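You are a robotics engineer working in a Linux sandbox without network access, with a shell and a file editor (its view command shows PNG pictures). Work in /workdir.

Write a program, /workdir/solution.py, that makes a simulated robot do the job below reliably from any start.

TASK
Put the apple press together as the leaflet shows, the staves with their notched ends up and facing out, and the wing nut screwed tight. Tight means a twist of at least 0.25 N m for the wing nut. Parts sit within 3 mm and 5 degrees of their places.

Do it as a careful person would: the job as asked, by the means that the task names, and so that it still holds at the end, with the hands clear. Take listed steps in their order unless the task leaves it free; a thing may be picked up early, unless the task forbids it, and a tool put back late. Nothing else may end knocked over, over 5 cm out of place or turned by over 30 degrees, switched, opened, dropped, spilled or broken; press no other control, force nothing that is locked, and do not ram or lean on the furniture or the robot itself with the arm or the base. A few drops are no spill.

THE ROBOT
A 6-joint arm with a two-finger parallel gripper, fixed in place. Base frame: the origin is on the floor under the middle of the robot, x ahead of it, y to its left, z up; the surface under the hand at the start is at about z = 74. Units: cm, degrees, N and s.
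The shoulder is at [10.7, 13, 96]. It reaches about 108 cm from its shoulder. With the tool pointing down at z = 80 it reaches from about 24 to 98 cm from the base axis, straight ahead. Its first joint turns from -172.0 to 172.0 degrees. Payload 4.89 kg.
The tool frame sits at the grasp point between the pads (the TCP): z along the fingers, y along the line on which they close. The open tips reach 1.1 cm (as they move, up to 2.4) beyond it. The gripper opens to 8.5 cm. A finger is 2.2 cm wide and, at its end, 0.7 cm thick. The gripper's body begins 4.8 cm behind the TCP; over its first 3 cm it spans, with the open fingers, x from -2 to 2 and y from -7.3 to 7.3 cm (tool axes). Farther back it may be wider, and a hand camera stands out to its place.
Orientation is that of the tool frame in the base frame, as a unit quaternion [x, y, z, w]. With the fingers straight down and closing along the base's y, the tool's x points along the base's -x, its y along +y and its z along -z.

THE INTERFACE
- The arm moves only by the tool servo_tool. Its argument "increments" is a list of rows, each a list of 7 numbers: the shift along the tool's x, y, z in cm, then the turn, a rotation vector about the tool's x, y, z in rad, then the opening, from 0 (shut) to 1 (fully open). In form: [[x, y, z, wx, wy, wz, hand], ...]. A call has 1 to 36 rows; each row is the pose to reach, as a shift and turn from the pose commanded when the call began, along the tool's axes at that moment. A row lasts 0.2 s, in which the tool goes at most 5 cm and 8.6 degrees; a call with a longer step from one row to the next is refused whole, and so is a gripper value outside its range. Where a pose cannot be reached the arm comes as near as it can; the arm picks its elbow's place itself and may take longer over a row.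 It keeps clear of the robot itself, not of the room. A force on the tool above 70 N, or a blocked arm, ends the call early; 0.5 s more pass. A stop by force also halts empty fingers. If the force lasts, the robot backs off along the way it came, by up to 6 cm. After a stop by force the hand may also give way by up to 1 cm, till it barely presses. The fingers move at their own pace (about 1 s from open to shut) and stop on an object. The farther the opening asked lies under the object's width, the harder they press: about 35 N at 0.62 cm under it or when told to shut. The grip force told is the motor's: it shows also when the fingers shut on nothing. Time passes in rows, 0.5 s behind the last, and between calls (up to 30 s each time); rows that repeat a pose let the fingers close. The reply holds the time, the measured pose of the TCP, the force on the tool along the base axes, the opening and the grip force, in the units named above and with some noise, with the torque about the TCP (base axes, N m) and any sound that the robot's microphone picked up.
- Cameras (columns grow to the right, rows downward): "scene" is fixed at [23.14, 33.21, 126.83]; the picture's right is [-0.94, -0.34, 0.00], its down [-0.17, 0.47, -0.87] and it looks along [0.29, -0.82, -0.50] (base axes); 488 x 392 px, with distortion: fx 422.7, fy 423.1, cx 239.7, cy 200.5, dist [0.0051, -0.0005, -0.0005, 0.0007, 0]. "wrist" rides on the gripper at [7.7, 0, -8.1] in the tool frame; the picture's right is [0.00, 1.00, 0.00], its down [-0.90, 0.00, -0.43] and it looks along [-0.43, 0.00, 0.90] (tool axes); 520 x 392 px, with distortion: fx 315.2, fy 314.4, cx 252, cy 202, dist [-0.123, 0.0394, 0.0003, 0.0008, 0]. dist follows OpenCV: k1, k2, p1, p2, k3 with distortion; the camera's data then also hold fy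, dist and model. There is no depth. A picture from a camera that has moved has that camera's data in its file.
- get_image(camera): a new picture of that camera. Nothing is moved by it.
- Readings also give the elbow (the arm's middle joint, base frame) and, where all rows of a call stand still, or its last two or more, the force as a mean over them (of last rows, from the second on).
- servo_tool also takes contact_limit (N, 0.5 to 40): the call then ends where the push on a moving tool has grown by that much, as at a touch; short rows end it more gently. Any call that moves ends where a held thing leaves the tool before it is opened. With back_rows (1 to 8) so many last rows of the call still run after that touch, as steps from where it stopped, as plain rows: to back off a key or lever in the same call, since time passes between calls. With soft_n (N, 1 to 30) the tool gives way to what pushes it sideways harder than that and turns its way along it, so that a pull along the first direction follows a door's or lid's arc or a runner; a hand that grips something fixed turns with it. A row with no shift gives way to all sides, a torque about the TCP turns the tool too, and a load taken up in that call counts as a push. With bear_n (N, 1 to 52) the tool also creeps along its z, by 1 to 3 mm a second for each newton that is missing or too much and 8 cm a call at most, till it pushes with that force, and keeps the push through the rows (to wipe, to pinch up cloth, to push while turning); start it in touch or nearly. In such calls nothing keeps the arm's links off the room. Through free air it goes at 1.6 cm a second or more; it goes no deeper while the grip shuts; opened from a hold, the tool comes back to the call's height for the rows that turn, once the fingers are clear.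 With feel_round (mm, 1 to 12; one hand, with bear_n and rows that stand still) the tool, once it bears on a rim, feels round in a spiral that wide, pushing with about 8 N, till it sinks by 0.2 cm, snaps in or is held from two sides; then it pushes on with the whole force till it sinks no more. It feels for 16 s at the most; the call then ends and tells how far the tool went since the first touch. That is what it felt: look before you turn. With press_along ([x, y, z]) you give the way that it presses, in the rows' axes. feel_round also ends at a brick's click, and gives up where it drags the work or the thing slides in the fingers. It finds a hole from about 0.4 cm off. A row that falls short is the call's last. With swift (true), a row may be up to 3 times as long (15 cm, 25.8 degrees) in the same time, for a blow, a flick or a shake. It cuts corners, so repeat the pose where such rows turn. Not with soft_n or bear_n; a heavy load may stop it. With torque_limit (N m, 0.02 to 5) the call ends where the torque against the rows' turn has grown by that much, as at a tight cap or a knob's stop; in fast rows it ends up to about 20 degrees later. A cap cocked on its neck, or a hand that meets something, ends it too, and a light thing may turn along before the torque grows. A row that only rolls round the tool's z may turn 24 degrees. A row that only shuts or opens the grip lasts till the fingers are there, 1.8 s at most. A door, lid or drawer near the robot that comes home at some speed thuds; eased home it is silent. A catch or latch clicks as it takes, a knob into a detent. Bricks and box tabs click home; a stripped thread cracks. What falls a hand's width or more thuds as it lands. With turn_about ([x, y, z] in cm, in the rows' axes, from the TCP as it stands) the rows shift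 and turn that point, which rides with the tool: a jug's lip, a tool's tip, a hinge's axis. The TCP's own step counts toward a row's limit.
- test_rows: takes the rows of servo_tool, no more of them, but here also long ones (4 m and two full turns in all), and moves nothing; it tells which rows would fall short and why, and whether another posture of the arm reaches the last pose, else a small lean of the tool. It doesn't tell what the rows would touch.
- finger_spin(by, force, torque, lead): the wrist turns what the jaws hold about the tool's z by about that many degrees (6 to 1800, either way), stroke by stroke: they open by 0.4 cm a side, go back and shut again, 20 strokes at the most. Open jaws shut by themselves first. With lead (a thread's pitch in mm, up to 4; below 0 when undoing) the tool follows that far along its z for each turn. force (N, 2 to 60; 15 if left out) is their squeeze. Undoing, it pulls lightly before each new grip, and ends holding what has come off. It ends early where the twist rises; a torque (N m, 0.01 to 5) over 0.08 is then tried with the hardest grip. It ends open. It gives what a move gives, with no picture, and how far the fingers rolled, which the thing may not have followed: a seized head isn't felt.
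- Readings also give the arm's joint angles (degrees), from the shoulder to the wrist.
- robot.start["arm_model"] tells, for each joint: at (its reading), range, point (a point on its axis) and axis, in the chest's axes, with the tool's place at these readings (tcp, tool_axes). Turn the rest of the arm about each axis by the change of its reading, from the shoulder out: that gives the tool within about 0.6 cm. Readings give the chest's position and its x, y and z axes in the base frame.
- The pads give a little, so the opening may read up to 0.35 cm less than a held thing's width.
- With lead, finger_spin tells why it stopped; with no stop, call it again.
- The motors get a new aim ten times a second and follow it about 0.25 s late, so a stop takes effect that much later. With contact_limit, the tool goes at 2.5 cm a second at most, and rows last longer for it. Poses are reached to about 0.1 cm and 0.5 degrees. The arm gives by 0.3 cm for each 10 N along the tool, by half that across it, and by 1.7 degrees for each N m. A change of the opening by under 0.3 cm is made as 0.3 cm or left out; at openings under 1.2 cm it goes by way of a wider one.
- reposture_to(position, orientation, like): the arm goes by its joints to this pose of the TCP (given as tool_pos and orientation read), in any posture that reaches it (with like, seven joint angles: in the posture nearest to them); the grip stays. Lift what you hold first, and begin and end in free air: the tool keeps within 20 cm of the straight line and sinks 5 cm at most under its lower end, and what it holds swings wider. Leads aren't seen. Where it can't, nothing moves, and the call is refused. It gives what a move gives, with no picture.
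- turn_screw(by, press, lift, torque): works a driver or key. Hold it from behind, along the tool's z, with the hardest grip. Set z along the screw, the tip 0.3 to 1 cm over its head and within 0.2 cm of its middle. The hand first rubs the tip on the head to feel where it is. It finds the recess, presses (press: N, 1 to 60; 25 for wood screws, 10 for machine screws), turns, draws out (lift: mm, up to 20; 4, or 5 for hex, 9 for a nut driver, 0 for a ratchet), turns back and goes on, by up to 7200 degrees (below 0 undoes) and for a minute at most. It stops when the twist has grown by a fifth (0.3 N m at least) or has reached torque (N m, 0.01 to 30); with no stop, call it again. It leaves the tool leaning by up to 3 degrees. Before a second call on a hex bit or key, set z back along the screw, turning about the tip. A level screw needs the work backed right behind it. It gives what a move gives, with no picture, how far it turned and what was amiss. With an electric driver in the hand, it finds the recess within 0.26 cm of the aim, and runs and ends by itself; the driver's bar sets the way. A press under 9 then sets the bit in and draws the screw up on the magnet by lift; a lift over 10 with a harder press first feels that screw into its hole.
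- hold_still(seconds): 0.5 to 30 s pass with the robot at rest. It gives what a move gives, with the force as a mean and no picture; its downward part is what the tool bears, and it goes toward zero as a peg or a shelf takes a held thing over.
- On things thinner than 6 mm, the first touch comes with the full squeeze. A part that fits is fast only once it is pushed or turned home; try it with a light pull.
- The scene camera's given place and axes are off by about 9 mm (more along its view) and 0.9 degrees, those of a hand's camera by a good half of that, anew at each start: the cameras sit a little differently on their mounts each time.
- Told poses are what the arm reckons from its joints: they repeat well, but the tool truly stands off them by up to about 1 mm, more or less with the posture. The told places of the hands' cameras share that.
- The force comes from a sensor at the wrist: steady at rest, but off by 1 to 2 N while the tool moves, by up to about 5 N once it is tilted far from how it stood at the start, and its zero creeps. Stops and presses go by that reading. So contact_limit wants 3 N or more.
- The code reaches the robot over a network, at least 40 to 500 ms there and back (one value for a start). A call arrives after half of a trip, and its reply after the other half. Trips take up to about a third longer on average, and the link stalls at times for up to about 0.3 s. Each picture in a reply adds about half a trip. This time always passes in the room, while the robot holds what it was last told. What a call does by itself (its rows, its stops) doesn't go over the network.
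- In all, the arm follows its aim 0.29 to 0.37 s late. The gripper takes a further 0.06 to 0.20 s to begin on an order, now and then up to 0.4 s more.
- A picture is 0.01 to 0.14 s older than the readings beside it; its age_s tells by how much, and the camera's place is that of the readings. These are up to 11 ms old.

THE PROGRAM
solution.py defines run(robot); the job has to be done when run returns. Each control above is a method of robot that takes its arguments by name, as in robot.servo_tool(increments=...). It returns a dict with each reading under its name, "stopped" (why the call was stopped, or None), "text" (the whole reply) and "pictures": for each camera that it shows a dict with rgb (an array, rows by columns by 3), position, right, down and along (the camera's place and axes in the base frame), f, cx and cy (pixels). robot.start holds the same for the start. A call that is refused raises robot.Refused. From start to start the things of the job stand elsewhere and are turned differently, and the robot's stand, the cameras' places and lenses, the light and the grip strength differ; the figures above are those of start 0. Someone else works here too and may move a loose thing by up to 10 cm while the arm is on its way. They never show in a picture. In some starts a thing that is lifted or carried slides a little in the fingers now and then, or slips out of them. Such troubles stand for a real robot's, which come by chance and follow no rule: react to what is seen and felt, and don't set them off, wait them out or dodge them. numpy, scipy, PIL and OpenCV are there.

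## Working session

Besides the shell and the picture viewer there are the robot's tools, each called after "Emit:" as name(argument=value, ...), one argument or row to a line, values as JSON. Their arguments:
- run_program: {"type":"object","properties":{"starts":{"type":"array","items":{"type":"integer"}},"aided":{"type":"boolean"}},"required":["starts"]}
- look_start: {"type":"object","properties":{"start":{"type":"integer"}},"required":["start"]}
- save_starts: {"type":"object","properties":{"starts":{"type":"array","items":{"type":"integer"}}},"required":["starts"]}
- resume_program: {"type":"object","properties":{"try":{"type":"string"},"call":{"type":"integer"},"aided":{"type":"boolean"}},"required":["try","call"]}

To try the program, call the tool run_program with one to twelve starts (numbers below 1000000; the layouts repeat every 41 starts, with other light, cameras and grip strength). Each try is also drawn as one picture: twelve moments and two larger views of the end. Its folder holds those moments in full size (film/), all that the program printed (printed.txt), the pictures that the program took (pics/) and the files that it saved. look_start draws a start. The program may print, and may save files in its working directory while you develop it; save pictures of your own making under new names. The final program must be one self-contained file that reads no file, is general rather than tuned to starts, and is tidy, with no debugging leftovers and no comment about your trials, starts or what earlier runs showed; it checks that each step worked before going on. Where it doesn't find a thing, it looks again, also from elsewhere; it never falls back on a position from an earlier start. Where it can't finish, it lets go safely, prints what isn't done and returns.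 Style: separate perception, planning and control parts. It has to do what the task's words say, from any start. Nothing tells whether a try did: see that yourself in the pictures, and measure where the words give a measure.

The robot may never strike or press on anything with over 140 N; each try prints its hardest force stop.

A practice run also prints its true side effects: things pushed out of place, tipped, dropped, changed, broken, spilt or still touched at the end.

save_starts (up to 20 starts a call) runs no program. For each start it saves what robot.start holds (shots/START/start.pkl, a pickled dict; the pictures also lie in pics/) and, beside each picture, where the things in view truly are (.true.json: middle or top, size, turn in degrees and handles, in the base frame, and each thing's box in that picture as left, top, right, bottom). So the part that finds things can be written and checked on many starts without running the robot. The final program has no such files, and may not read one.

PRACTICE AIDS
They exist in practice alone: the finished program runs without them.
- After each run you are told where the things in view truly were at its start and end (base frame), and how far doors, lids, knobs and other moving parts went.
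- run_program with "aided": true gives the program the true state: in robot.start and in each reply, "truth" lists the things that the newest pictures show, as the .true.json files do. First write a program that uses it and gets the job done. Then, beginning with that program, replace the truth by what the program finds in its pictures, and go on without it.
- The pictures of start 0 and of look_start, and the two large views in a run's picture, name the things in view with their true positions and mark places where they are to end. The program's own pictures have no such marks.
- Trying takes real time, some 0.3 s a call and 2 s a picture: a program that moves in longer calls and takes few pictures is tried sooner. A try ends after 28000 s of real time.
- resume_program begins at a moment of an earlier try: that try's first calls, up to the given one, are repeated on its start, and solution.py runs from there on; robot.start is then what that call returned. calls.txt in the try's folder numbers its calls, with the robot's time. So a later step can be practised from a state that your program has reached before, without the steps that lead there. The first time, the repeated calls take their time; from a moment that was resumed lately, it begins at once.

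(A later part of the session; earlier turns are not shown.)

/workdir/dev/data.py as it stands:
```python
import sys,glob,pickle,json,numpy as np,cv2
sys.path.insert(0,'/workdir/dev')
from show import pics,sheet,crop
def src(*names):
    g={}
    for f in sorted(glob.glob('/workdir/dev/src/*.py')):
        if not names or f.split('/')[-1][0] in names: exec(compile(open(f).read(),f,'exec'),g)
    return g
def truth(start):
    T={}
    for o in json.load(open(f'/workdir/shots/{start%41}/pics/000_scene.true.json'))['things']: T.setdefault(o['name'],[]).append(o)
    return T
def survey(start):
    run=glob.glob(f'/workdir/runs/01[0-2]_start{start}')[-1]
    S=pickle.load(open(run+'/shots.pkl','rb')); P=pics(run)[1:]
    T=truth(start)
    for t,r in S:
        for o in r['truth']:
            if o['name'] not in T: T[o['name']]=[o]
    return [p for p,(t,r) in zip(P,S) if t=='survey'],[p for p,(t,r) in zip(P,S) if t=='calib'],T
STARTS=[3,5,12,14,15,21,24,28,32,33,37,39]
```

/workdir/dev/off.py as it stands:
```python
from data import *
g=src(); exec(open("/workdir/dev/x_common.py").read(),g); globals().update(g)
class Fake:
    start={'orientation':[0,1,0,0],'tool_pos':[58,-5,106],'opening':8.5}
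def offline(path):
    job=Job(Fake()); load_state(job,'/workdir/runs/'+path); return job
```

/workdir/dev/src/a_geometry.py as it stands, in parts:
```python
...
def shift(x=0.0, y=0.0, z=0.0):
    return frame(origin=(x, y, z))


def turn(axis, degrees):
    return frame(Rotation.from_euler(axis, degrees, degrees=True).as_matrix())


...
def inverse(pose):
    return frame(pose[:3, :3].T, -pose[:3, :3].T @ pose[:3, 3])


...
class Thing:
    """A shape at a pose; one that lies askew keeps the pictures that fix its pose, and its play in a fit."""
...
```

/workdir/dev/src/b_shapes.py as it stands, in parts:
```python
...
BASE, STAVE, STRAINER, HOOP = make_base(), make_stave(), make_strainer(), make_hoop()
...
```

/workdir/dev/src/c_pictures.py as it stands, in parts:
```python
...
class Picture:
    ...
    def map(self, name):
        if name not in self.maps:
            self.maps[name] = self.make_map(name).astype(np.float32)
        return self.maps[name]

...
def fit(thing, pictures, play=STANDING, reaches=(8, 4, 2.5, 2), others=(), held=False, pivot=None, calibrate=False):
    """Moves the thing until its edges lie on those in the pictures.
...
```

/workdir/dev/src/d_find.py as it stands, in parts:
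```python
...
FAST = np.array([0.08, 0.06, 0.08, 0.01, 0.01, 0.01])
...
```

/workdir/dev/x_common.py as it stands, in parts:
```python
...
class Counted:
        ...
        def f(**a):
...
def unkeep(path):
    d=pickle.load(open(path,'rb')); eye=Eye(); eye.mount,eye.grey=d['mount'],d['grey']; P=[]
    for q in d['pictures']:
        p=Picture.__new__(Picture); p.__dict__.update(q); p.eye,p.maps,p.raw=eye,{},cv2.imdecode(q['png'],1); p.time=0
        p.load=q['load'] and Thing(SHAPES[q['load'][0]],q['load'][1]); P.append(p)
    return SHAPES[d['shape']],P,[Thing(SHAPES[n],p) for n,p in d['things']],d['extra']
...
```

Emit:
run_program(
  starts=[26,27,28,29,30,31,32],
  aided=true,
)

```text
start 26: the program ran to its end; ended at 1019 s after 541 calls; force stops 0; side effects: none; picture: runs/030_start26/film.png
truly, at the start (base frame, cm): press base middle [65.3, -40.0, 84.0], turned -90.0 degrees; oak stave middle [61.8, -7.4, 79.5], turned 66.0 degrees; oak stave middle [53.5, -20.9, 79.5], turned -143.0 degrees; oak stave middle [56.7, -0.8, 79.5], turned 55.0 degrees; oak stave middle [49.8, -43.0, 79.5], turned -112.0 degrees; oak stave middle [46.3, -20.1, 79.5], turned 40.0 degrees; oak stave middle [78.2, 3.2, 79.5], turned 0.0 degrees; oak stave middle [81.7, -32.8, 79.5], turned -169.0 degrees; oak stave middle [83.2, -7.5, 79.5], turned -15.0 degrees; steel strainer middle [70.7, -57.9, 75.2], turned -175.0 degrees; iron hoop middle [52.5, -68.6, 74.9], turned 133.0 degrees; beech follower middle [90.0, -67.0, 78.6], turned 61.0 degrees; pressing block middle [60.0, -19.2, 75.2], turned -102.0 degrees; brass collar middle [47.3, -28.4, 74.6], turned 51.0 degrees; wing nut middle [50.0, -3.1, 75.2], turned -64.0 degrees
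truly, at the end (base frame, cm): press base middle [65.3, -40.0, 84.0], turned -90.0 degrees; oak stave middle [66.5, -46.1, 82.5], turned 0.0 degrees; oak stave middle [72.6, -40.0, 82.5], turned 90.0 degrees; oak stave middle [60.4, -40.0, 82.5], turned -90.0 degrees; oak stave middle [66.5, -33.9, 82.5], turned -180.0 degrees; oak stave middle [70.8, -35.7, 82.5], turned 135.0 degrees; oak stave middle [62.2, -44.3, 82.5], turned -45.0 degrees; oak stave middle [62.2, -35.7, 82.5], turned -135.0 degrees; oak stave middle [70.8, -44.3, 82.5], turned 45.0 degrees; iron hoop middle [66.5, -40.1, 86.5], turned -90.0 degrees; beech follower middle [66.5, -40.0, 84.0], turned 84.0 degrees; pressing block middle [66.5, -40.1, 89.8], turned 90.0 degrees; brass collar middle [66.5, -40.1, 91.6], turned 24.0 degrees; wing nut middle [66.5, -40.0, 93.9], turned -175.0 degrees
.3, 4.3] 5.56 
   turn 1870 [ 0.11  0.06 -0.12] [-0.24, -0.22, 0.08] t 986.2  [0.1, 2.9, 2.9] 5.56 
   turn 2050 [ 0.1   0.14 -0.09] [-0.23, 0.0, 0.09] t 995.6  [1.9, 2.9, 3.7] 5.56 
   turn 2174 [ 0.08  0.24 -0.07] [-0.14, -0.1, -0.41] t 1005.1 stopped in row 9: the torque grew by the amount asked; the commanded pose is now the measured one [1.3, 0.1, 0.3] 5.59 
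   twist [-0.15, 0.0, 0.44]
   tight after 2173.854348829278
    support strainer 0.00 of 0
    support stave 0.39 of 118
    support stave 0.80 of 61
    support stave 0.41 of 84
    support stave 0.56 of 67
    support stave 0.58 of 69
    support stave 0.42 of 92
    support stave 0.36 of 77
    support stave 0.52 of 117
    support hoop 0.91 of 375
    support follower 0.93 of 44
    support block 0.72 of 150
    support collar 0.36 of 73
    support wing nut 0.90 of 106
The press is put together and its wing nut is tight.

start 27: the program ran to its end; ended at 1320 s after 666 calls; force stops 0; side effects: none; picture: runs/030_start27/film.png
truly, at the start (base frame, cm): press base middle [63.2, -13.8, 84.0], turned -86.0 degrees; oak stave middle [87.5, 5.4, 79.5], turned -36.0 degrees; oak stave middle [62.3, 14.4, 79.5], turned -2.0 degrees; oak stave middle [85.6, 22.2, 79.5], turned -2.0 degrees; oak stave middle [90.1, 29.5, 79.5], turned 169.0 degrees; oak stave middle [69.9, 26.6, 79.5], turned 3.0 degrees; oak stave middle [93.3, 10.9, 79.5], turned 21.0 degrees; oak stave middle [64.3, 21.2, 79.5], turned 98.0 degrees; oak stave middle [79.5, -6.7, 79.5], turned -63.0 degrees; steel strainer middle [84.4, -29.6, 75.2], turned -92.0 degrees; iron hoop middle [58.8, -50.2, 74.9], turned -114.0 degrees; beech follower middle [85.3, -47.9, 78.6], turned -21.0 degrees; pressing block middle [56.3, 7.5, 75.2], turned -154.0 degrees; brass collar middle [59.4, 28.2, 74.6], turned -179.0 degrees; wing nut middle [67.0, 3.0, 75.2], turned 85.0 degrees; stave holder middle [76.0, 12.0, 75.3], turned -90.0 degrees
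truly, at the end (base frame, cm): press base middle [63.2, -13.8, 84.0], turned -86.0 degrees; oak stave middle [68.3, -9.1, 82.5], turned 139.0 degrees; oak stave middle [59.8, -9.6, 82.5], turned -132.0 degrees; oak stave middle [70.4, -13.3, 82.5], turned 93.0 degrees; oak stave middle [64.0, -7.6, 82.5], turned -176.0 degrees; oak stave middle [58.3, -14.1, 82.5], turned -87.0 degrees; oak stave middle [60.3, -18.2, 82.5], turned -41.0 degrees; oak stave middle [64.7, -19.8, 82.5], turned 4.0 degrees; oak stave middle [68.9, -17.7, 82.5], turned 49.0 degrees; steel strainer middle [64.3, -13.7, 78.2], turned 169.0 degrees; iron hoop middle [64.3, -13.7, 86.5], turned -86.0 degrees; beech follower middle [64.3, -13.6, 84.0], turned 143.0 degrees; pressing block middle [64.3, -13.6, 89.8], turned 94.0 degrees; brass collar middle [64.4, -13.6, 91.6], turned -26.0 degrees; wing nut middle [59.1, -48.8, 75.2], turned 93.0 degrees
wing nut
   at [ 44.55 -35.4  101.72] t 1229.4  [-0.4, -1.3, -0.2] 8.49 
    support wing nut 0.99 of 212
Setback: found no way to move the wing nut
   at [ 44.52 -35.37 101.66] t 1256.3  [0.0, -1.3, -0.2] 8.49 
    support wing nut 0.99 of 212
Setback: found no way to move the wing nut
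   at [ 44.5  -35.34 101.65] t 1281.5  [-0.8, -1.5, 0.2] 8.49 
    support wing nut 0.99 of 212
Setback: found no way to move the wing nut
   at [ 44.56 -35.34 101.68] t 1306.6  [-0.7, -0.9, 0.3] 8.49 
    support strainer 0.00 of 0
    support stave 0.56 of 64
    support stave 0.34 of 125
    support stave 0.29 of 59
    support stave 0.41 of 83
    support stave 0.50 of 58
    support stave 0.52 of 115
    support stave 0.59 of 117
    support stave 0.40 of 77
    support hoop 0.84 of 389
    support follower 0.99 of 44
    support block 0.77 of 167
    support collar 0.62 of 56
Not mounted: wing nut

start 28: the program ran to its end; ended at 1004 s after 631 calls; force stops 0; side effects: none; picture: runs/030_start28/film.png
truly, at the start (base frame, cm): press base middle [23.8, -55.5, 84.0], turned -76.0 degrees; oak stave middle [40.9, -62.9, 79.5], turned -107.0 degrees; oak stave middle [25.3, -73.8, 79.5], turned -113.0 degrees; oak stave middle [44.5, -85.4, 79.5], turned 162.0 degrees; oak stave middle [75.4, -60.6, 79.5], turned 82.0 degrees; oak stave middle [34.6, -71.8, 79.5], turned 166.0 degrees; oak stave middle [40.4, -68.1, 79.5], turned -34.0 degrees; oak stave middle [53.9, -83.1, 79.5], turned -113.0 degrees; oak stave middle [40.0, -81.1, 79.5], turned 150.0 degrees; steel strainer middle [14.2, -76.2, 75.2], turned -47.0 degrees; iron hoop middle [-3.5, -51.8, 74.9], turned -24.0 degrees; beech follower middle [-8.7, -74.4, 78.6], turned 99.0 degrees; pressing block middle [59.4, -53.2, 75.2], turned -101.0 degrees; brass collar middle [44.1, -48.4, 74.6], turned -61.0 degrees; wing nut middle [68.0, -54.3, 75.2], turned -13.0 degrees
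truly, at the end (base frame, cm): press base middle [23.8, -55.5, 84.0], turned -76.0 degrees; oak stave middle [19.7, -52.0, 82.5], turned -122.0 degrees; oak stave middle [19.0, -56.6, 82.5], turned -76.0 degrees; oak stave middle [26.3, -61.1, 82.5], turned 14.0 degrees; oak stave middle [28.1, -50.0, 82.5], turned 149.0 degrees; oak stave middle [21.7, -60.4, 82.5], turned -31.0 degrees; oak stave middle [23.5, -49.3, 82.5], turned -167.0 degrees; oak stave middle [30.1, -58.4, 82.5], turned 58.0 degrees; oak stave middle [30.8, -53.8, 82.5], turned 104.0 degrees; iron hoop middle [24.9, -55.2, 86.5], turned -77.0 degrees; beech follower middle [24.8, -55.2, 84.0], turned -124.0 degrees; pressing block middle [24.9, -55.3, 89.8], turned 103.0 degrees; brass collar middle [24.9, -55.3, 91.6], turned 98.0 degrees; wing nut middle [24.9, -55.2, 93.9], turned 149.0 degrees
 0.05] t 971.0  [-3.1, 3.1, 2.6] 5.56 
   turn 2053 [-0.14 -0.01 -0.11] [0.03, -0.05, 0.04] t 980.4  [-3.4, 2.5, 2.8] 5.61 
   turn 2172 [-0.06 -0.01 -0.1 ] [-0.07, -0.24, -0.28] t 989.6 stopped in row 9: the torque grew by the amount asked; the commanded pose is now the measured one [-1.2, 0.4, 0.2] 5.56 
   twist [0.08, -0.11, 0.34]
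   twist [-0.01, -0.12, 0.4]
   twist [0.05, -0.12, 0.5]
   tight after 2171.9059413155805
    support strainer 0.00 of 0
    support stave 0.33 of 69
    support stave 0.27 of 58
    support stave 0.35 of 92
    support stave 0.34 of 97
    support stave 0.31 of 86
    support stave 0.34 of 87
    support stave 0.22 of 100
    support stave 0.60 of 40
    support hoop 0.85 of 364
    support follower 0.83 of 42
    support block 0.67 of 155
    support collar 0.29 of 69
    support wing nut 0.95 of 105
The press is put together and its wing nut is tight.

start 29: the program ran to its end; ended at 937 s after 494 calls; force stops 0; side effects: none; picture: runs/030_start29/film.png
truly, at the start (base frame, cm): press base middle [38.7, -45.3, 84.0], turned -60.0 degrees; oak stave middle [65.3, -15.6, 79.5], turned -133.0 degrees; oak stave middle [47.2, -30.5, 79.5], turned -148.0 degrees; oak stave middle [55.4, -37.5, 79.5], turned 35.0 degrees; oak stave middle [51.2, -25.9, 79.5], turned -21.0 degrees; oak stave middle [87.0, -46.1, 79.5], turned 178.0 degrees; oak stave middle [83.0, -14.7, 79.5], turned -111.0 degrees; oak stave middle [62.9, -5.0, 79.5], turned -74.0 degrees; oak stave middle [53.5, -32.7, 79.5], turned -166.0 degrees; steel strainer middle [44.8, -67.6, 75.2], turned 70.0 degrees; iron hoop middle [14.7, -62.4, 74.9], turned 18.0 degrees; beech follower middle [24.7, -78.0, 78.6], turned -133.0 degrees; pressing block middle [57.9, -18.4, 75.2], turned -33.0 degrees; brass collar middle [91.9, -27.3, 74.6], turned 74.0 degrees; wing nut middle [71.6, -11.7, 75.2], turned -68.0 degrees
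truly, at the end (base frame, cm): press base middle [38.7, -45.3, 84.0], turned -60.0 degrees; oak stave middle [33.8, -43.1, 82.5], turned -105.0 degrees; oak stave middle [36.6, -39.4, 82.5], turned -149.0 degrees; oak stave middle [34.5, -47.7, 82.5], turned -60.0 degrees; oak stave middle [42.8, -49.9, 82.5], turned 30.0 degrees; oak stave middle [38.2, -50.6, 82.5], turned -14.0 degrees; oak stave middle [45.6, -46.2, 82.5], turned 75.0 degrees; oak stave middle [41.3, -38.8, 82.5], turned 165.0 degrees; oak stave middle [45.0, -41.6, 82.5], turned 120.0 degrees; iron hoop middle [39.8, -44.6, 86.5], turned -60.0 degrees; beech follower middle [39.7, -44.7, 84.0], turned -79.0 degrees; pressing block middle [39.8, -44.7, 89.8], turned -60.0 degrees; brass collar middle [39.7, -44.7, 91.6], turned -2.0 degrees; wing nut middle [39.7, -44.7, 93.9], turned -14.0 degrees
 2.3] 5.57 
   turn 1871 [-0.14 -0.03 -0.07] [-0.24, -0.28, 0.08] t 902.4  [-5.7, 3.8, 3.8] 5.57 
   turn 2050 [-0.13 -0.05 -0.09] [0.09, -0.15, 0.05] t 912.0  [-4.7, 0.6, 3.2] 5.57 
   turn 2174 [-0.1  -0.1  -0.06] [0.11, -0.17, -0.39] t 921.9 stopped in row 9: the torque grew by the amount asked; the commanded pose is now the measured one [-0.8, 0.2, 0.8] 5.57 
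   twist [0.07, -0.29, 0.48]
   tight after 2173.838334014318
    support strainer 0.00 of 0
    support stave 0.47 of 93
    support stave 0.38 of 70
    support stave 0.49 of 58
    support stave 0.46 of 98
    support stave 0.48 of 101
    support stave 0.90 of 41
    support stave 0.34 of 87
    support stave 0.45 of 88
    support hoop 0.95 of 365
    support follower 0.99 of 41
    support block 0.84 of 157
    support collar 0.30 of 75
    support wing nut 0.96 of 111
The press is put together and its wing nut is tight.

start 30: the program ran to its end; ended at 880 s after 438 calls; force stops 0; side effects: none; picture: runs/030_start30/film.png
truly, at the start (base frame, cm): press base middle [68.1, -8.7, 84.0], turned 44.0 degrees; oak stave middle [47.4, 39.7, 79.5], turned -162.0 degrees; oak stave middle [61.5, 49.4, 79.5], turned 24.0 degrees; oak stave middle [39.5, 35.6, 79.5], turned 170.0 degrees; oak stave middle [74.0, 21.7, 79.5], turned 65.0 degrees; oak stave middle [60.7, 42.1, 79.5], turned -68.0 degrees; oak stave middle [52.2, 37.0, 79.5], turned 49.0 degrees; oak stave middle [48.8, 8.4, 79.5], turned -105.0 degrees; oak stave middle [42.8, 26.6, 79.5], turned -24.0 degrees; steel strainer middle [86.1, 5.0, 75.2], turned -34.0 degrees; iron hoop middle [91.1, -28.8, 74.9], turned -52.0 degrees; beech follower middle [96.9, -9.3, 78.6], turned 96.0 degrees; pressing block middle [44.5, 19.1, 75.2], turned 39.0 degrees; brass collar middle [57.5, 9.3, 74.6], turned -70.0 degrees; wing nut middle [53.2, -0.2, 75.2], turned -40.0 degrees; stave holder middle [59.2, 27.8, 75.3], turned -44.0 degrees
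truly, at the end (base frame, cm): press base middle [68.1, -8.7, 84.0], turned 44.0 degrees; oak stave middle [71.6, -12.2, 82.5], turned 45.0 degrees; oak stave middle [61.2, -7.8, 82.5], turned -91.0 degrees; oak stave middle [62.9, -12.1, 82.5], turned -46.0 degrees; oak stave middle [67.2, -13.9, 82.5], turned -1.0 degrees; oak stave middle [71.6, -3.6, 82.5], turned 134.0 degrees; oak stave middle [67.3, -1.8, 82.5], turned 179.0 degrees; oak stave middle [63.0, -3.5, 82.5], turned -136.0 degrees; oak stave middle [73.4, -7.9, 82.5], turned 90.0 degrees; iron hoop middle [67.3, -7.9, 86.5], turned 44.0 degrees; beech follower middle [67.3, -7.9, 84.0], turned 92.0 degrees; pressing block middle [67.4, -7.9, 89.8], turned 44.0 degrees; brass collar middle [67.3, -7.9, 91.6], turned -31.0 degrees; wing nut middle [67.3, -7.9, 93.9], turned -152.0 degrees
7 -0.11 -0.1 ] [-0.02, 0.07, 0.02] t 844.4  [-0.2, 0.3, 3.8] 5.55 
   turn 2049 [-0.07 -0.12 -0.08] [-0.02, 0.09, 0.02] t 854.0  [-0.1, -0.1, 1.6] 5.55 
   turn 2174 [-0.03 -0.08 -0.1 ] [-0.01, 0.03, -0.39] t 863.5 stopped in row 9: the torque grew by the amount asked; the commanded pose is now the measured one [-2.3, 0.0, 0.0] 5.55 
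   twist [0.03, 0.03, 0.39]
   twist [0.04, -0.01, 0.51]
   tight after 2173.9446497156055
    support strainer 0.00 of 0
    support stave 0.98 of 59
    support stave 0.44 of 118
    support stave 0.29 of 82
    support stave 0.73 of 74
    support stave 0.43 of 83
    support stave 0.54 of 106
    support stave 0.50 of 66
    support stave 0.42 of 91
    support hoop 0.91 of 368
    support follower 0.96 of 43
    support block 0.80 of 152
    support collar 0.34 of 69
    support wing nut 0.94 of 107
The press is put together and its wing nut is tight.

start 31: the program ran to its end; ended at 785 s after 441 calls; force stops 0; side effects: none; picture: runs/030_start31/film.png
truly, at the start (base frame, cm): press base middle [43.8, -40.1, 84.0], turned 5.0 degrees; oak stave middle [47.3, -6.0, 79.5], turned 70.0 degrees; oak stave middle [78.1, -17.1, 79.5], turned 161.0 degrees; oak stave middle [37.3, 1.5, 79.5], turned 56.0 degrees; oak stave middle [67.5, -17.3, 79.5], turned 61.0 degrees; oak stave middle [49.7, 4.0, 79.5], turned 67.0 degrees; oak stave middle [55.5, 5.4, 79.5], turned 88.0 degrees; oak stave middle [66.3, -36.7, 79.5], turned -57.0 degrees; oak stave middle [59.8, -36.9, 79.5], turned 144.0 degrees; steel strainer middle [62.5, -48.4, 75.2], turned -92.0 degrees; iron hoop middle [42.0, -66.0, 74.9], turned -10.0 degrees; beech follower middle [64.5, -81.3, 78.6], turned -169.0 degrees; pressing block middle [46.2, -18.2, 75.2], turned 112.0 degrees; brass collar middle [35.0, -22.5, 74.6], turned 4.0 degrees; wing nut middle [36.4, -13.2, 75.2], turned -17.0 degrees; stave holder middle [56.0, -13.0, 75.3], turned -90.0 degrees
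truly, at the end (base frame, cm): press base middle [43.8, -40.1, 84.0], turned 5.0 degrees; oak stave middle [49.7, -38.4, 82.5], turned 95.0 degrees; oak stave middle [48.3, -42.9, 82.5], turned 50.0 degrees; oak stave middle [39.0, -35.1, 82.5], turned -130.0 degrees; oak stave middle [43.1, -32.9, 82.5], turned -175.0 degrees; oak stave middle [37.6, -39.5, 82.5], turned -85.0 degrees; oak stave middle [47.6, -34.3, 82.5], turned 140.0 degrees; oak stave middle [44.2, -45.0, 82.5], turned 5.0 degrees; oak stave middle [39.8, -43.6, 82.5], turned -40.0 degrees; iron hoop middle [43.6, -39.0, 86.5], turned -175.0 degrees; beech follower middle [43.7, -39.0, 84.0], turned 156.0 degrees; pressing block middle [43.6, -38.9, 89.8], turned 5.0 degrees; brass collar middle [43.6, -39.0, 91.6], turned -95.0 degrees; wing nut middle [43.7, -39.0, 93.9], turned 170.0 degrees
 -0.01 -0.08] [-0.25, -0.21, 0.03] t 752.2  [-3.8, -0.6, 2.7] 5.57 
   turn 2051 [-0.1  -0.04 -0.08] [0.31, 0.06, 0.04] t 762.0  [0.2, -0.1, 3.3] 5.57 
   turn 2177 [-0.03 -0.02 -0.09] [0.06, -0.01, -0.35] t 770.3 stopped in row 9: the torque grew by the amount asked; the commanded pose is now the measured one [0.5, -0.3, 0.6] 5.57 
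   twist [-0.08, -0.38, 0.32]
   twist [0.04, 0.09, 0.52]
   tight after 2176.5378919679397
    support strainer 0.00 of 0
    support stave 0.31 of 114
    support stave 0.84 of 60
    support stave 0.21 of 79
    support stave 0.60 of 71
    support stave 0.50 of 104
    support stave 0.34 of 66
    support stave 0.32 of 83
    support stave 0.31 of 89
    support hoop 0.84 of 365
    support follower 0.88 of 45
    support block 0.61 of 148
    support collar 0.49 of 42
    support wing nut 0.88 of 105
The press is put together and its wing nut is tight.

start 32: the program ran to its end; ended at 880 s after 448 calls; force stops 0; side effects: none; picture: runs/030_start32/film.png
truly, at the start (base frame, cm): press base middle [64.7, 2.3, 84.0], turned -45.0 degrees; oak stave middle [28.4, 10.3, 79.5], turned -21.0 degrees; oak stave middle [37.7, 21.8, 79.5], turned -75.0 degrees; oak stave middle [43.2, 10.4, 79.5], turned 136.0 degrees; oak stave middle [30.3, 25.1, 79.5], turned -64.0 degrees; oak stave middle [62.3, 17.9, 79.5], turned 58.0 degrees; oak stave middle [73.9, 15.5, 79.5], turned 140.0 degrees; oak stave middle [36.7, 12.3, 79.5], turned -48.0 degrees; oak stave middle [47.5, 7.7, 79.5], turned 47.0 degrees; steel strainer middle [85.5, -5.4, 75.2], turned -170.0 degrees; iron hoop middle [84.8, -33.8, 74.9], turned 127.0 degrees; beech follower middle [72.8, -17.5, 78.6], turned -23.0 degrees; pressing block middle [48.0, -7.2, 75.2], turned -71.0 degrees; brass collar middle [54.4, 34.2, 74.6], turned 105.0 degrees; wing nut middle [40.5, 5.7, 75.2], turned -23.0 degrees; stave holder middle [48.8, 23.4, 75.3], turned -45.0 degrees
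truly, at the end (base frame, cm): press base middle [64.7, 2.3, 84.0], turned -45.0 degrees; oak stave middle [65.5, -3.0, 82.5], turned 0.0 degrees; oak stave middle [61.2, -1.2, 82.5], turned -45.0 degrees; oak stave middle [59.4, 3.1, 82.5], turned -90.0 degrees; oak stave middle [69.8, -1.2, 82.5], turned 45.0 degrees; oak stave middle [61.2, 7.4, 82.5], turned -135.0 degrees; oak stave middle [69.8, 7.4, 82.5], turned 135.0 degrees; oak stave middle [65.5, 9.1, 82.5], turned 180.0 degrees; oak stave middle [71.6, 3.1, 82.5], turned 90.0 degrees; iron hoop middle [65.5, 3.0, 86.5], turned -45.0 degrees; beech follower middle [65.5, 3.0, 84.0], turned 65.0 degrees; pressing block middle [65.5, 3.0, 89.8], turned 135.0 degrees; brass collar middle [65.5, 3.0, 91.6], turned -61.0 degrees; wing nut middle [65.5, 3.1, 93.9], turned -141.0 degrees
, 1.9] 5.57 
   turn 1869 [ 0.06  0.24 -0.08] [0.03, -0.31, 0.07] t 846.0  [1.8, 2.9, 3.4] 5.57 
   turn 2049 [ 0.07  0.33 -0.11] [0.02, 0.13, 0.08] t 855.4  [4.5, 3.4, 5.3] 5.57 
   turn 2174 [ 0.02  0.09 -0.07] [0.05, -0.19, -0.41] t 865.3 stopped in row 9: the torque grew by the amount asked; the commanded pose is now the measured one [1.1, -1.1, -1.3] 5.57 
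   twist [0.09, -0.04, 0.59]
   tight after 2174.1432322342926
    support strainer 0.00 of 0
    support stave 0.52 of 59
    support stave 0.29 of 82
    support stave 0.33 of 74
    support stave 0.37 of 113
    support stave 0.50 of 104
    support stave 0.73 of 61
    support stave 0.28 of 83
    support stave 0.32 of 98
    support hoop 0.78 of 364
    support follower 0.94 of 45
    support block 0.64 of 161
    support collar 0.39 of 69
    support wing nut 0.84 of 110
The press is put together and its wing nut is tight.
```

```bash
cd /workdir/dev; python3 rep2.py 030 | cut -c1-700; cat ../v/n1.txt; grep -n "wing nut" ../runs/030_start27/printed.txt | head -20; ls ../runs/030_start27/*.pkl | tail -8
```

```text
== 030_start26
 NOTE cut off follower <follow H5.9/52> seat1:0.06 [206@393] the stave OUT {stave 1.21 z79.5 d0,0,1.0} 0.06 <stave 1.7/24> [301@564] the hoop OUT {hoop 1.06 z74.9 d0,0,1.0} 0.10 <hoop 1.7/12> [399@766] the collar OUT {collar 1.24 z74.6 d0,0,1.0} 0.10 <collar 2.6/0> <wing n H4.7/30>
 The press is put together and its wing nut is tight.
== 030_start27 [37@102] the strainer OUT {strain 1.25 z75.2 d0,0,1.0} 0.13 <strain 2.0/38> [87@208] the stave OUT {stave 1.15 z74.7 d1.0,0,0} {stave 1.16 z74.7 d1.0,0,0} 0.12 <stave 0.5/40> seat1:1.75 seat2:1.50 seat3:1.77 seat4:1.77 seat5:1.77 seat6:1.74 seat7:-0.00 <stave H7.7/22> <wing n H4.8/38> [474@1004] the wing nut OUT {wing 1.17 z75.1 d-0.2,1.0,0 FREE} {wing 1.17 z75.2 d-0.2,1.0,0 FREE} 0.05
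 NOTE cut off wing nut
 [474@1009] found no way to move the wing nut.........
 Not mounted: wing nut
== 030_start28
 [82@148] the stave stands otherwise than was thought <stave 0.5/40> seat1:1.63 seat2:1.62 seat3:1.61 seat4:1.62 seat5:1.62 seat6:1.50 seat7:1.52 seat8:1.33 seat9:1.51 seat10:1.49 seat11:1.49 seat12:1.48 seat13:1.48 seat14:1.49
 [110@351] the stave would not go into its place <stave 0.7/40>
 [110@391] the stave stands otherwise than was thought <stave 0.7/40> <wing n H6.0/45> {wing 1.20 z75.2 d0,1.0,0} 0.05 <wing n H3.0/45>
 The press is put together and its wing nut is tight.
== 030_start29 [37@94] the strainer OUT {strain 1.24 z75.2 d0,0,1.0} 0.09 <strain 2.0/38> [160@331] the stave OUT {stave 1.15 z79.5 d0,0,1.0} 0.08 <stave 0.6/40>
 [336@629] the block is not where it was {block 1.24 z75.2 d0,0,1.0} 0.08 <block 0.6/0> <wing n H3.0/45>
 The press is put together and its wing nut is tight.
== 030_start30 <wing n H4.6/52>
 The press is put together and its wing nut is tight.
== 030_start31 seat1:0.14 <wing n H3.2/45>
 The press is put together and its wing nut is tight.
== 030_start32 <stave H5.1/45> <wing n H4.7/52>
 The press is put together and its wing nut is tight.
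1 2 0 0 ~ 0 1 2 ~ 2 ~ 2 Hst5 ~ 2 2 1 1 3 Hwi4 0 59s
2 2 0 ~ 0 1 ~ 0 ~ 2 ~ 2 2 3 2 1 1 ~ 3 Hwi7 ~ Hwi3 0 65s
4 2 0 ~ 0 ~ 0 1 1 2 ~ 2 2 ~ 2 ~ 4 ~ 1 3 Hwi4 0 64s
3 ~ 2 0 ~ 0 0 1 ~ 2 2 ~ 3 ~ 2 2 1 ~ 1 3 ~ Hwi6 Hwi3 0 170s
5 2 0 0 0 2 2 ~ 2 2 Hst5 2 2 ~ 1 ~ 1 3 Hwi4 ~ 0 208s
6 2 0 0 0 0 2 2 2 4 ~ 2 1 ~ 1 3 Hwi3 0 138s
7 2 ~ 0 0 0 1 2 3 4 ~ 3 2 ~ INF(follower [array([ 56., -99.])]) 85s
8 ~ 2 ~ 0 ~ 0 0 ~ 1 1 2 ~ 3 ~ 2 2 ~ 1 1 3 ~ Hwi3 0 148s
9 2 0 0 0 1 2 2 ~ 2 ~ 2 ~ 2 ~ 1 ~ 1 3 ~ Hwi3 0 102s
10 ~ 2 0 0 0 0 2 2 2 2 3 1 ~ 1 ~ 3 ~ Hwi4 0 59s
11 ~ 2 0 0 0 0 2 2 ~ 2 2 2 1 1 ~ 3 ~ Hwi3 0 75s
12 2 0 ~ 0 ~ 0 0 2 2 2 2 2 ~ INF(follower [array([110., -47.])]) 83s
13 ~ 2 0 0 0 1 1 2 ~ 2 3 ~ 2 1 1 ~ 3 ~ Hwi3 0 95s
14 ~ 2 0 0 ~ 0 1 2 1 2 2 ~ 2 ~ 1 2 3 Hwi3 0 87s
15 2 ~ 0 0 ~ 0 1 1 3 4 Hst5 ~ 2 ~ 2 ~ 1 1 3 Hwi4 ~ 0 143s
16 2 ~ 0 0 0 1 ~ 1 ~ 2 2 3 ~ 2 1 ~ 3 3 Hwi3 ~ 0 105s
17 2 ~ 0 0 0 1 1 2 ~ 2 2 2 1 1 3 Hwi3 0 66s
18 2 0 ~ 0 1 1 2 ~ 2 ~ 2 3 ~ 2 1 ~ 1 3 ~ Hwi6 Hwi3 0 93s
19 2 0 ~ 0 ~ 0 0 ~ 2 2 2 ~ 2 2 1 ~ Hbl8 1 3 Hwi7 ~ Hwi3 0 95s
20 2 0 0 ~ 0 1 ~ 2 2 2 ~ 2 ~ 2 1 1 3 Hwi5 0 59s
21 2 ~ 0 ~ 0 0 1 2 ~ 2 2 Hst5 ~ 3 2 1 1 3 Hwi3 0 58s
22 ~ 2 ~ 0 0 1 1 2 ~ 2 2 2 ~ 4 1 1 ~ 3 Hwi3 0 65s
23 2 0 ~ 0 0 ~ 1 1 ~ 2 2 ~ 3 2 ~ 1 1 ~ 4 Hwi6 ~ Hwi4 0 89s
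24 2 ~ 0 0 0 0 ~ 2 ~ 2 3 Hst5 2 ~ 2 1 ~ 1 3 ~ Hwi6 Hwi3 0 107s
25 ~ 2 0 0 0 1 ~ 2 2 ~ 2 2 2 1 1 3 Hwi3 0 59s
26 CUTHfo6 2 0 0 0 ~ 0 2 ~ 2 2 2 2 1 1 ~ 3 ~ Hwi4 0 57s
33:    support wing nut 0.96 of 182
257:wing nut [67.02  3.13 75.16] cost 4.8 False lean 38
263:wing nut [ 55.   -39.    75.69] cost 0.0 True lean 0
267:Setback: the wing nut slipped out of the fingers
269:  hunt wing nut 1.17 [ 59.13 -48.74  75.11] down [-0.17  0.98 -0.  ] free 0.99 0.93 0.07
270:  hunt wing nut 1.17 [ 59.1  -48.76  75.17] down [-0.18  0.98 -0.01] free 0.98 0.94 0.14
271:    support wing nut 0.99 of 263
272:  found wing nut off 0.05
273:NOTE cut off wing nut
274:Setback: found no way to move the wing nut
276:    support wing nut 0.99 of 212
277:Setback: found no way to move the wing nut
279:    support wing nut 0.99 of 212
280:Setback: found no way to move the wing nut
282:    support wing nut 0.99 of 212
283:Setback: found no way to move the wing nut
285:    support wing nut 0.99 of 212
286:Setback: found no way to move the wing nut
288:    support wing nut 0.99 of 212
289:Setback: found no way to move the wing nut
../runs/030_start27/state_341.pkl
../runs/030_start27/state_37.pkl
../runs/030_start27/state_383.pkl
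../runs/030_start27/state_404.pkl
../runs/030_start27/state_429.pkl
../runs/030_start27/state_452.pkl
../runs/030_start27/state_474.pkl
../runs/030_start27/state_87.pkl
```

```bash
cd /workdir/dev; awk '/STATE 110/{f=1} f{print} /would not go/{exit}' ../runs/030_start28/printed.txt | grep -v "^   down" | cut -c1-170; echo; awk '/STATE 110/{f=1} f{print}' ../runs/030_start28/printed.txt | sed -n 1,20p | grep down | cut -c1-170; awk '/would not go/{f=1} f{print}' ../runs/030_start28/printed.txt | head -42 | cut -c1-170;  ls ../runs/030_start28/*.jpg | head -30 | xargs -n1 basename | tr '\n' ' '
```

```text
STATE 110 t 203.3
stave [ 40.93 -62.94  79.5 ] cost 0.5 True lean 40
  confirm 0.51 [-0.05  0.06 -0.    0.    0.   -1.2 ]
  confirm 0.51 [-0.01 -0.02 -0.   -0.    0.    0.18]
   shut t 220.0  [0.1, 1.4, 0.0] 1.01 
  held 0.23 0.21 0.22 [0. 0. 0. 0. 0. 0.]
  base 0.73 [-0.03  0.01 -0.01]
    support base 0.98 of 273
  base 0.49 [-0.04 -0.01  0.03]
    support base 0.83 of 366
   seat 0 short 1.61 err [-0.03 -0.09]
  held 0.28 0.28 0.30 [-0.06 -0.25 -0.14  0.61  0.08  0.06]
  base 0.74 [-0.03 -0.03  0.06]
    support base 0.99 of 276
  base 0.57 [-0.04 -0.    0.16]
    support base 0.89 of 386
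   seat 1 short 1.63 err [0.   0.08]
   seat 2 short 1.62 err [0.2  0.04]
   seat 3 short 1.61 err [-0.2   0.08]
   seat 4 short 1.62 err [-0.03 -0.13]
   seat 5 short 1.62 err [0.06 0.16]
  held 0.28 0.39 0.62 [-0.09  0.04 -0.18  2.75  0.07 -0.16]
  base 0.72 [-0.03 -0.03  0.07]
    support base 0.97 of 274
  base 0.48 [-0.05 -0.01  0.07]
    support base 0.85 of 352
   seat 6 short 1.50 err [ 0.06 -0.  ]
   seat 7 short 1.52 err [0.36 0.02]
   seat 8 short 1.33 err [-0.42 -0.01]
   seat 9 short 1.51 err [ 0.25 -0.22]
   seat 10 short 1.49 err [-0.14  0.24]
   seat 11 short 1.49 err [0.28 0.22]
   seat 12 short 1.48 err [-0.13 -0.29]
   seat 13 short 1.48 err [-0.03 -0.21]
   seat 14 short 1.49 err [-0.07  0.32]
Setback: the stave would not go into its place

   down [ 0.01 -0.07  1.77  0.1  -0.28  0.14] t 238.5 STOP [-1.4, -1.3, -0.4] 1.01 
   down [ 0.03 -0.05  1.75  0.21 -0.3   0.25] t 239.7 STOP [-1.6, -1.1, -0.9] 1.01 
   down [ 0.11 -0.02  1.62  0.09 -0.52  0.23] t 241.1 STOP [-1.8, -1.1, -0.6] 1.05 
   down [ 0.09 -0.03  1.61  0.01 -0.35  0.23] t 242.6 STOP [-2.0, -1.1, -0.2] 1.05 
Setback: the stave would not go into its place
   at [ 19.23 -53.61  91.11] t 352.6  [-1.8, -1.3, -1.8] 1.01 
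  base again [ 24.92 -55.22] -166.54605596685934
    support hoop 0.88 of 640
    support collar 0.99 of 88
    support stave 0.94 of 232
    support stave 0.94 of 214
  held 0.50 0.28 0.34 [0. 0. 0. 0. 0. 0.]
   down [ 0.03 -0.02 -0.32 -0.04 -0.09 -0.14] t 391.4 STOP [0.5, -0.7, 1.5] 1.01 
stave [ 10.  -72.   79.5] cost 0.7 True lean 40
  confirm 0.70 [   0.45    0.19    0.      0.     -0.   -179.46]
Setback: the stave stands otherwise than was thought
   at [ 16.39 -70.66  92.35] t 401.4  [0.5, -0.6, 0.6] 3.4 
stave [ 75.41 -60.65  79.5 ] cost 0.7 True lean 40
  confirm 0.83 [-0.07 -0.01 -0.   -0.   -0.   -0.47]
  confirm 0.81 [ 0.01  0.04 -0.   -0.   -0.01  0.09]
   shut t 418.7  [-0.3, 1.5, -0.9] 1.01 
  held 0.65 0.27 0.48 [0. 0. 0. 0. 0. 0.]
  base 0.62 [-0.04  0.01  0.07]
    support base 0.94 of 220
  base 0.51 [-0.02  0.02  0.26]
    support base 0.93 of 420
   down [ 0.03 -0.08  0.85  0.03 -0.05 -0.17] t 434.0  [-2.0, 1.1, -2.5] 1.01 
   down [ 0.05 -0.06 -0.04  0.05 -0.12 -0.03] t 436.0 STOP [-1.8, 1.2, -1.7] 1.01 
   seat 0 short -0.04 err [-0.06 -0.05]
    support stave 0.58 of 177
STATE 295 t 438.9
stave [ 10.45 -71.81  79.5 ] cost 0.5 True lean 40
  confirm 0.70 [-0.05 -0.02 -0.   -0.    0.   -0.14]
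  confirm 0.71 [ 0.02  0.01 -0.   -0.    0.   -0.17]
   shut t 457.3  [0.8, -0.3, 0.9] 1.01 
  held 0.87 0.53 0.73 [0. 0. 0. 0. 0. 0.]
  base 0.74 [-0.02  0.04  0.12]
    support base 0.95 of 224
  base 0.71 [-0.02  0.04 -0.07]
    support base 0.92 of 289
   down [ 0.09  0.03  0.81 -0.15 -0.01  0.03] t 470.0  [0.0, 0.7, -0.7] 1.01 
   down [ 0.07  0.02  0.01 -0.07  0.06  0.11] t 472.0 STOP [0.4, 0.6, 0.6] 1.01 
   seat 0 short 0.01 err [-0.02  0.07]
    support stave 0.73 of 163
STATE 319 t 475.1
stave [ 40.   -81.11  79.5 ] cost 1.7 True lean 24
0090_base.jpg 0090_held.jpg 0107_left.jpg 0135_base.jpg 0135_held.jpg 0137_base.jpg 0148_left.jpg 0192_base.jpg 0192_held.jpg 0194_base.jpg 0203_left.jpg 0232_base.jpg 0232_held.jpg 0234_base.jpg 0245_base.jpg 0245_held.jpg 0247_base.jpg 0286_base.jpg 0286_held.jpg 0289_base.jpg 0385_held.jpg 0425_base.jpg 0425_held.jpg 0428_base.jpg 0438_left.jpg 0462_base.jpg 0462_held.jpg 0464_base.jpg 0475_left.jpg 0495_base.jpg 
```

```bash
cd /workdir/dev; grep -n "seat 7" ../runs/030_start27/printed.txt; awk '/STATE/{buf=""} {buf=buf"\n"$0} /seat 7/{print buf; exit}' ../runs/030_start27/printed.txt | cut -c1-170
```

```text
106:   seat 7 short -0.00 err [-0.42 -0.04]

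STATE 146 t 327.3
stave [69.9  26.66 79.5 ] cost 0.5 True lean 40
  confirm 0.93 [ 0.07 -0.06 -0.   -0.   -0.    0.61]
  confirm 0.85 [ 0.    0.01 -0.   -0.    0.    0.13]
   shut t 348.5  [0.8, -1.5, -1.5] 0.99 
  held 0.86 0.48 0.71 [0. 0. 0. 0. 0. 0.]
  base 0.82 [-0.04 -0.   -0.04]
    support base 0.99 of 269
  base 0.71 [-0.    0.01  0.06]
    support base 0.97 of 540
   down [ 0.03  0.18  1.45  0.31  0.16 -0.11] t 366.6 STOP [1.0, -2.8, 3.2] 0.99 
   down [ 0.03  0.17  1.46  0.44  0.08 -0.13] t 368.3 STOP [0.8, -2.0, 2.9] 0.99 
   down [-0.    0.18  1.46  0.49  0.13 -0.03] t 370.1 STOP [0.7, -2.4, 2.3] 0.99 
   down [ 0.05  0.09  1.43  0.15 -0.04 -0.01] t 372.0 STOP [0.4, -1.7, 1.2] 0.99 
   seat 0 short 1.43 err [-0.09  0.05]
  held 0.86 0.48 0.86 [-0.02  0.18  0.09  0.72  0.12 -0.17]
  base 0.81 [-0.04  0.04 -0.07]
    support base 0.99 of 273
  base 0.72 [-0.01  0.01 -0.04]
    support base 0.97 of 574
   down [ 0.02 -0.01  1.77  0.02 -0.08 -0.06] t 384.1 STOP [0.7, -1.7, 2.8] 0.99 
   down [ 0.02 -0.02  1.77  0.02 -0.08 -0.06] t 385.7 STOP [0.9, -1.8, 2.5] 0.99 
   down [ 0.01 -0.02  1.77  0.02 -0.08 -0.06] t 387.5 STOP [1.0, -1.6, 2.9] 0.99 
   down [ 0.01 -0.03  1.75 -0.08 -0.18 -0.01] t 389.3 STOP [0.9, -1.8, 2.0] 0.99 
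   seat 1 short 1.75 err [0.03 0.01]
   down [-0.04  0.1   1.55  0.26  0.4   0.28] t 397.6 STOP [0.8, -2.9, 2.9] 0.99 
   down [-0.04  0.11  1.51  0.55  0.31  0.26] t 399.3 STOP [0.7, -1.5, 1.3] 0.99 
   seat 2 short 1.50 err [-0.29 -0.04]
   down [0.02 0.03 1.77 0.18 0.02 0.15] t 403.6 STOP [0.6, -1.9, 2.8] 0.99 
   down [0.02 0.02 1.77 0.18 0.02 0.15] t 405.2 STOP [0.8, -1.9, 2.5] 0.99 
   seat 3 short 1.77 err [0.16 0.02]
   down [-0.01 -0.07  1.77 -0.25 -0.42 -0.27] t 411.9 STOP [0.6, -1.6, 2.5] 0.99 
   down [-0.02 -0.05  1.77 -0.17 -0.35 -0.24] t 413.5 STOP [0.7, -1.7, 2.2] 0.99 
   seat 4 short 1.77 err [0.05 0.16]
   down [ 0.    0.01  1.77 -0.15  0.36  0.18] t 417.9 STOP [0.7, -1.9, 3.0] 0.99 
   down [ 0.   -0.    1.77 -0.15  0.36  0.18] t 419.4 STOP [0.6, -1.7, 2.8] 0.99 
   seat 5 short 1.77 err [ 0.   -0.18]
  held 0.89 0.66 0.89 [0. 0. 0. 0. 0. 0.]
  base 0.84 [-0.04  0.01 -0.07]
    support base 0.99 of 282
  base 0.73 [-0.03  0.    0.01]
    support base 0.97 of 584
   down [-0.04 -0.    1.77  0.28  0.06  0.21] t 431.7 STOP [0.8, -2.0, 2.9] 0.99 
   down [-0.02 -0.02  1.76  0.18 -0.04  0.26] t 433.2 STOP [1.0, -1.8, 3.0] 0.99 
   down [-0.03 -0.03  1.76  0.18 -0.04  0.26] t 434.9 STOP [0.7, -1.5, 2.8] 0.99 
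   down [-0.04 -0.03  1.74  0.18 -0.04  0.26] t 436.8 STOP [0.7, -1.7, 2.5] 0.99 
   seat 6 short 1.74 err [ 0.03 -0.04]
   down [-0.02  0.09  0.83 -0.16 -0.04 -0.18] t 442.8  [0.1, -2.5, 1.8] 0.99 
   down [-0.04  0.09 -0.   -0.07  0.08 -0.31] t 445.1 STOP [0.8, -2.3, 3.0] 0.99 
   seat 7 short -0.00 err [-0.42 -0.04]
```

```bash
cd /workdir/runs/030_start28; ls pics | wc -l; ls pics | head -80 | tr '\n' ' '; grep -n get_image calls.txt | sed -n 14,40p | tr '\n' ';'
```

```text
208
000_scene.json 000_scene.png 000_wrist.json 000_wrist.png 005_wrist.json 005_wrist.png 008_wrist.json 008_wrist.png 012_wrist.json 012_wrist.png 015_wrist.json 015_wrist.png 019_wrist.json 019_wrist.png 022_wrist.json 022_wrist.png 026_wrist.json 026_wrist.png 029_wrist.json 029_wrist.png 032_wrist.json 032_wrist.png 036_wrist.json 036_wrist.png 040_wrist.json 040_wrist.png 043_wrist.json 043_wrist.png 048_wrist.json 048_wrist.png 050_wrist.json 050_wrist.png 059_wrist.json 059_wrist.png 070_wrist.json 070_wrist.png 074_wrist.json 074_wrist.png 077_wrist.json 077_wrist.png 086_wrist.json 086_wrist.png 088_wrist.json 088_wrist.png 099_wrist.json 099_wrist.png 104_wrist.json 104_wrist.png 110_wrist.json 110_wrist.png 112_wrist.json 112_wrist.png 123_wrist.json 123_wrist.png 125_wrist.json 125_wrist.png 132_wrist.json 132_wrist.png 136_wrist.json 136_wrist.png 138_wrist.json 138_wrist.png 148_wrist.json 148_wrist.png 150_wrist.json 150_wrist.png 162_wrist.json 162_wrist.png 164_wrist.json 164_wrist.png 206_wrist.json 206_wrist.png 208_wrist.json 208_wrist.png 274_wrist.json 274_wrist.png 280_wrist.json 280_wrist.png 284_wrist.json 284_wrist.png 42:42 80.6 s get_image;49:49 90.2 s get_image;58:58 107.2 s get_image;61:61 117.5 s get_image;63:63 120.7 s get_image;71:71 135.5 s get_image;73:73 137.7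 s get_image;82:82 148.9 s get_image;86:86 161.9 s get_image;91:91 173.2 s get_image;93:93 176.1 s get_image;102:102 192.5 s get_image;104:104 194.7 s get_image;110:110 203.4 s get_image;113:113 212.5 s get_image;115:115 215.6 s get_image;124:124 232.8 s get_image;126:126 234.9 s get_image;137:137 245.3 s get_image;139:139 247.5 s get_image;178:178 286.9 s get_image;180:180 289.1 s get_image;242:242 361.4 s get_image;247:247 367.7 s get_image;251:251 371.4 s get_image;256:256 377.8 s get_image;260:260 385.7 s get_image;
```

```bash
cd /workdir/runs/030_start28; python3 - <<'E'
import cv2,numpy as np
L=[cv2.imread('pics/%s_wrist.png'%n) for n in ('136','138','148')]+[cv2.resize(cv2.imread('0232_held.jpg'),(520,392),interpolation=cv2.INTER_AREA)]
L=[cv2.resize(i,None,fx=1.3,fy=1.3,interpolation=cv2.INTER_CUBIC) for i in L]
cv2.imwrite('/workdir/v/a.png',np.vstack([np.hstack(L[:2]),np.hstack(L[2:])]))
E
```

```text
(no output)
```

View /workdir/v/a.png

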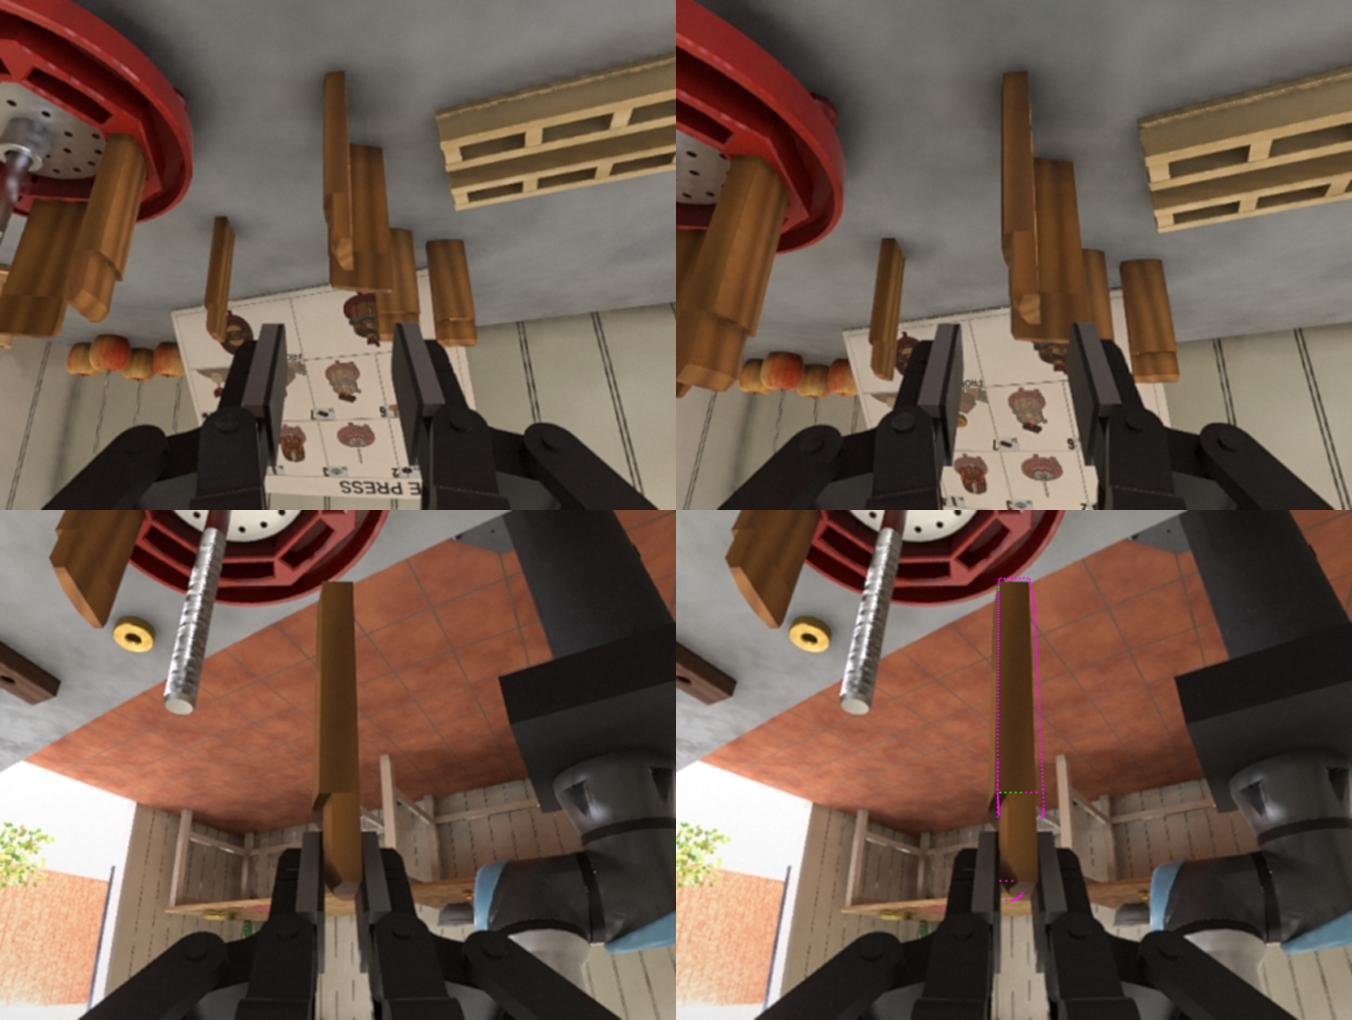

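```bash
cd /workdir/dev; cat > t26.py <<'E'
import sys,glob
exec(open('off.py').read())
REV=shift(-0.175)@turn('z',180)@shift(0.175)
def one(f):
    sh,P,things,pose=unkeep(f)
    if sh is not STAVE or abs(inverse(pose)[0,1])<.99 or abs(inverse(pose)[0,3]+.175)>.05: return
    s=[fit(Thing(STAVE,p),P,FAST,(3,2),things,held=True) for p in (pose,pose@REV)]
    return s[1]-s[0],s,f[14:]
from multiprocessing import Pool
R=sorted([r for r in Pool(2).map(one,glob.glob('/workdir/runs/0*/held_*.pkl')) if r],reverse=True)
print(len(R)); [print('%.2f'%r[0],np.array(r[1]),r[2]) for r in R[:12]]; print(np.percentile([r[0] for r in R],[5,50,95]))
E
OMP_NUM_THREADS=1 python3 t26.py
```

```text
278
0.38 [0.24 0.62] 030_start28/held_0232_4.pkl
0.36 [0.21 0.57] 030_start28/held_0245_5.pkl
0.28 [0.3  0.57] 030_start28/held_0286_6.pkl
0.13 [0.04 0.17] 026_start22/held_0202_4.pkl
-0.10 [0.36 0.26] 024_start5/held_0302_5.pkl
-0.14 [0.43 0.29] 030_start28/held_0495_10.pkl
-0.15 [0.5  0.35] 024_start9/held_0278_6.pkl
-0.17 [0.45 0.28] 030_start26/held_0250_5.pkl
-0.18 [0.64 0.46] 023_start3/held_0134_2.pkl
-0.18 [0.44 0.26] 024_start6/held_0353_7.pkl
-0.19 [0.5  0.31] 024_start11/held_0212_3.pkl
-0.20 [0.59 0.39] 023_start4/held_0128_2.pkl
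[-0.66 -0.46 -0.21]
```

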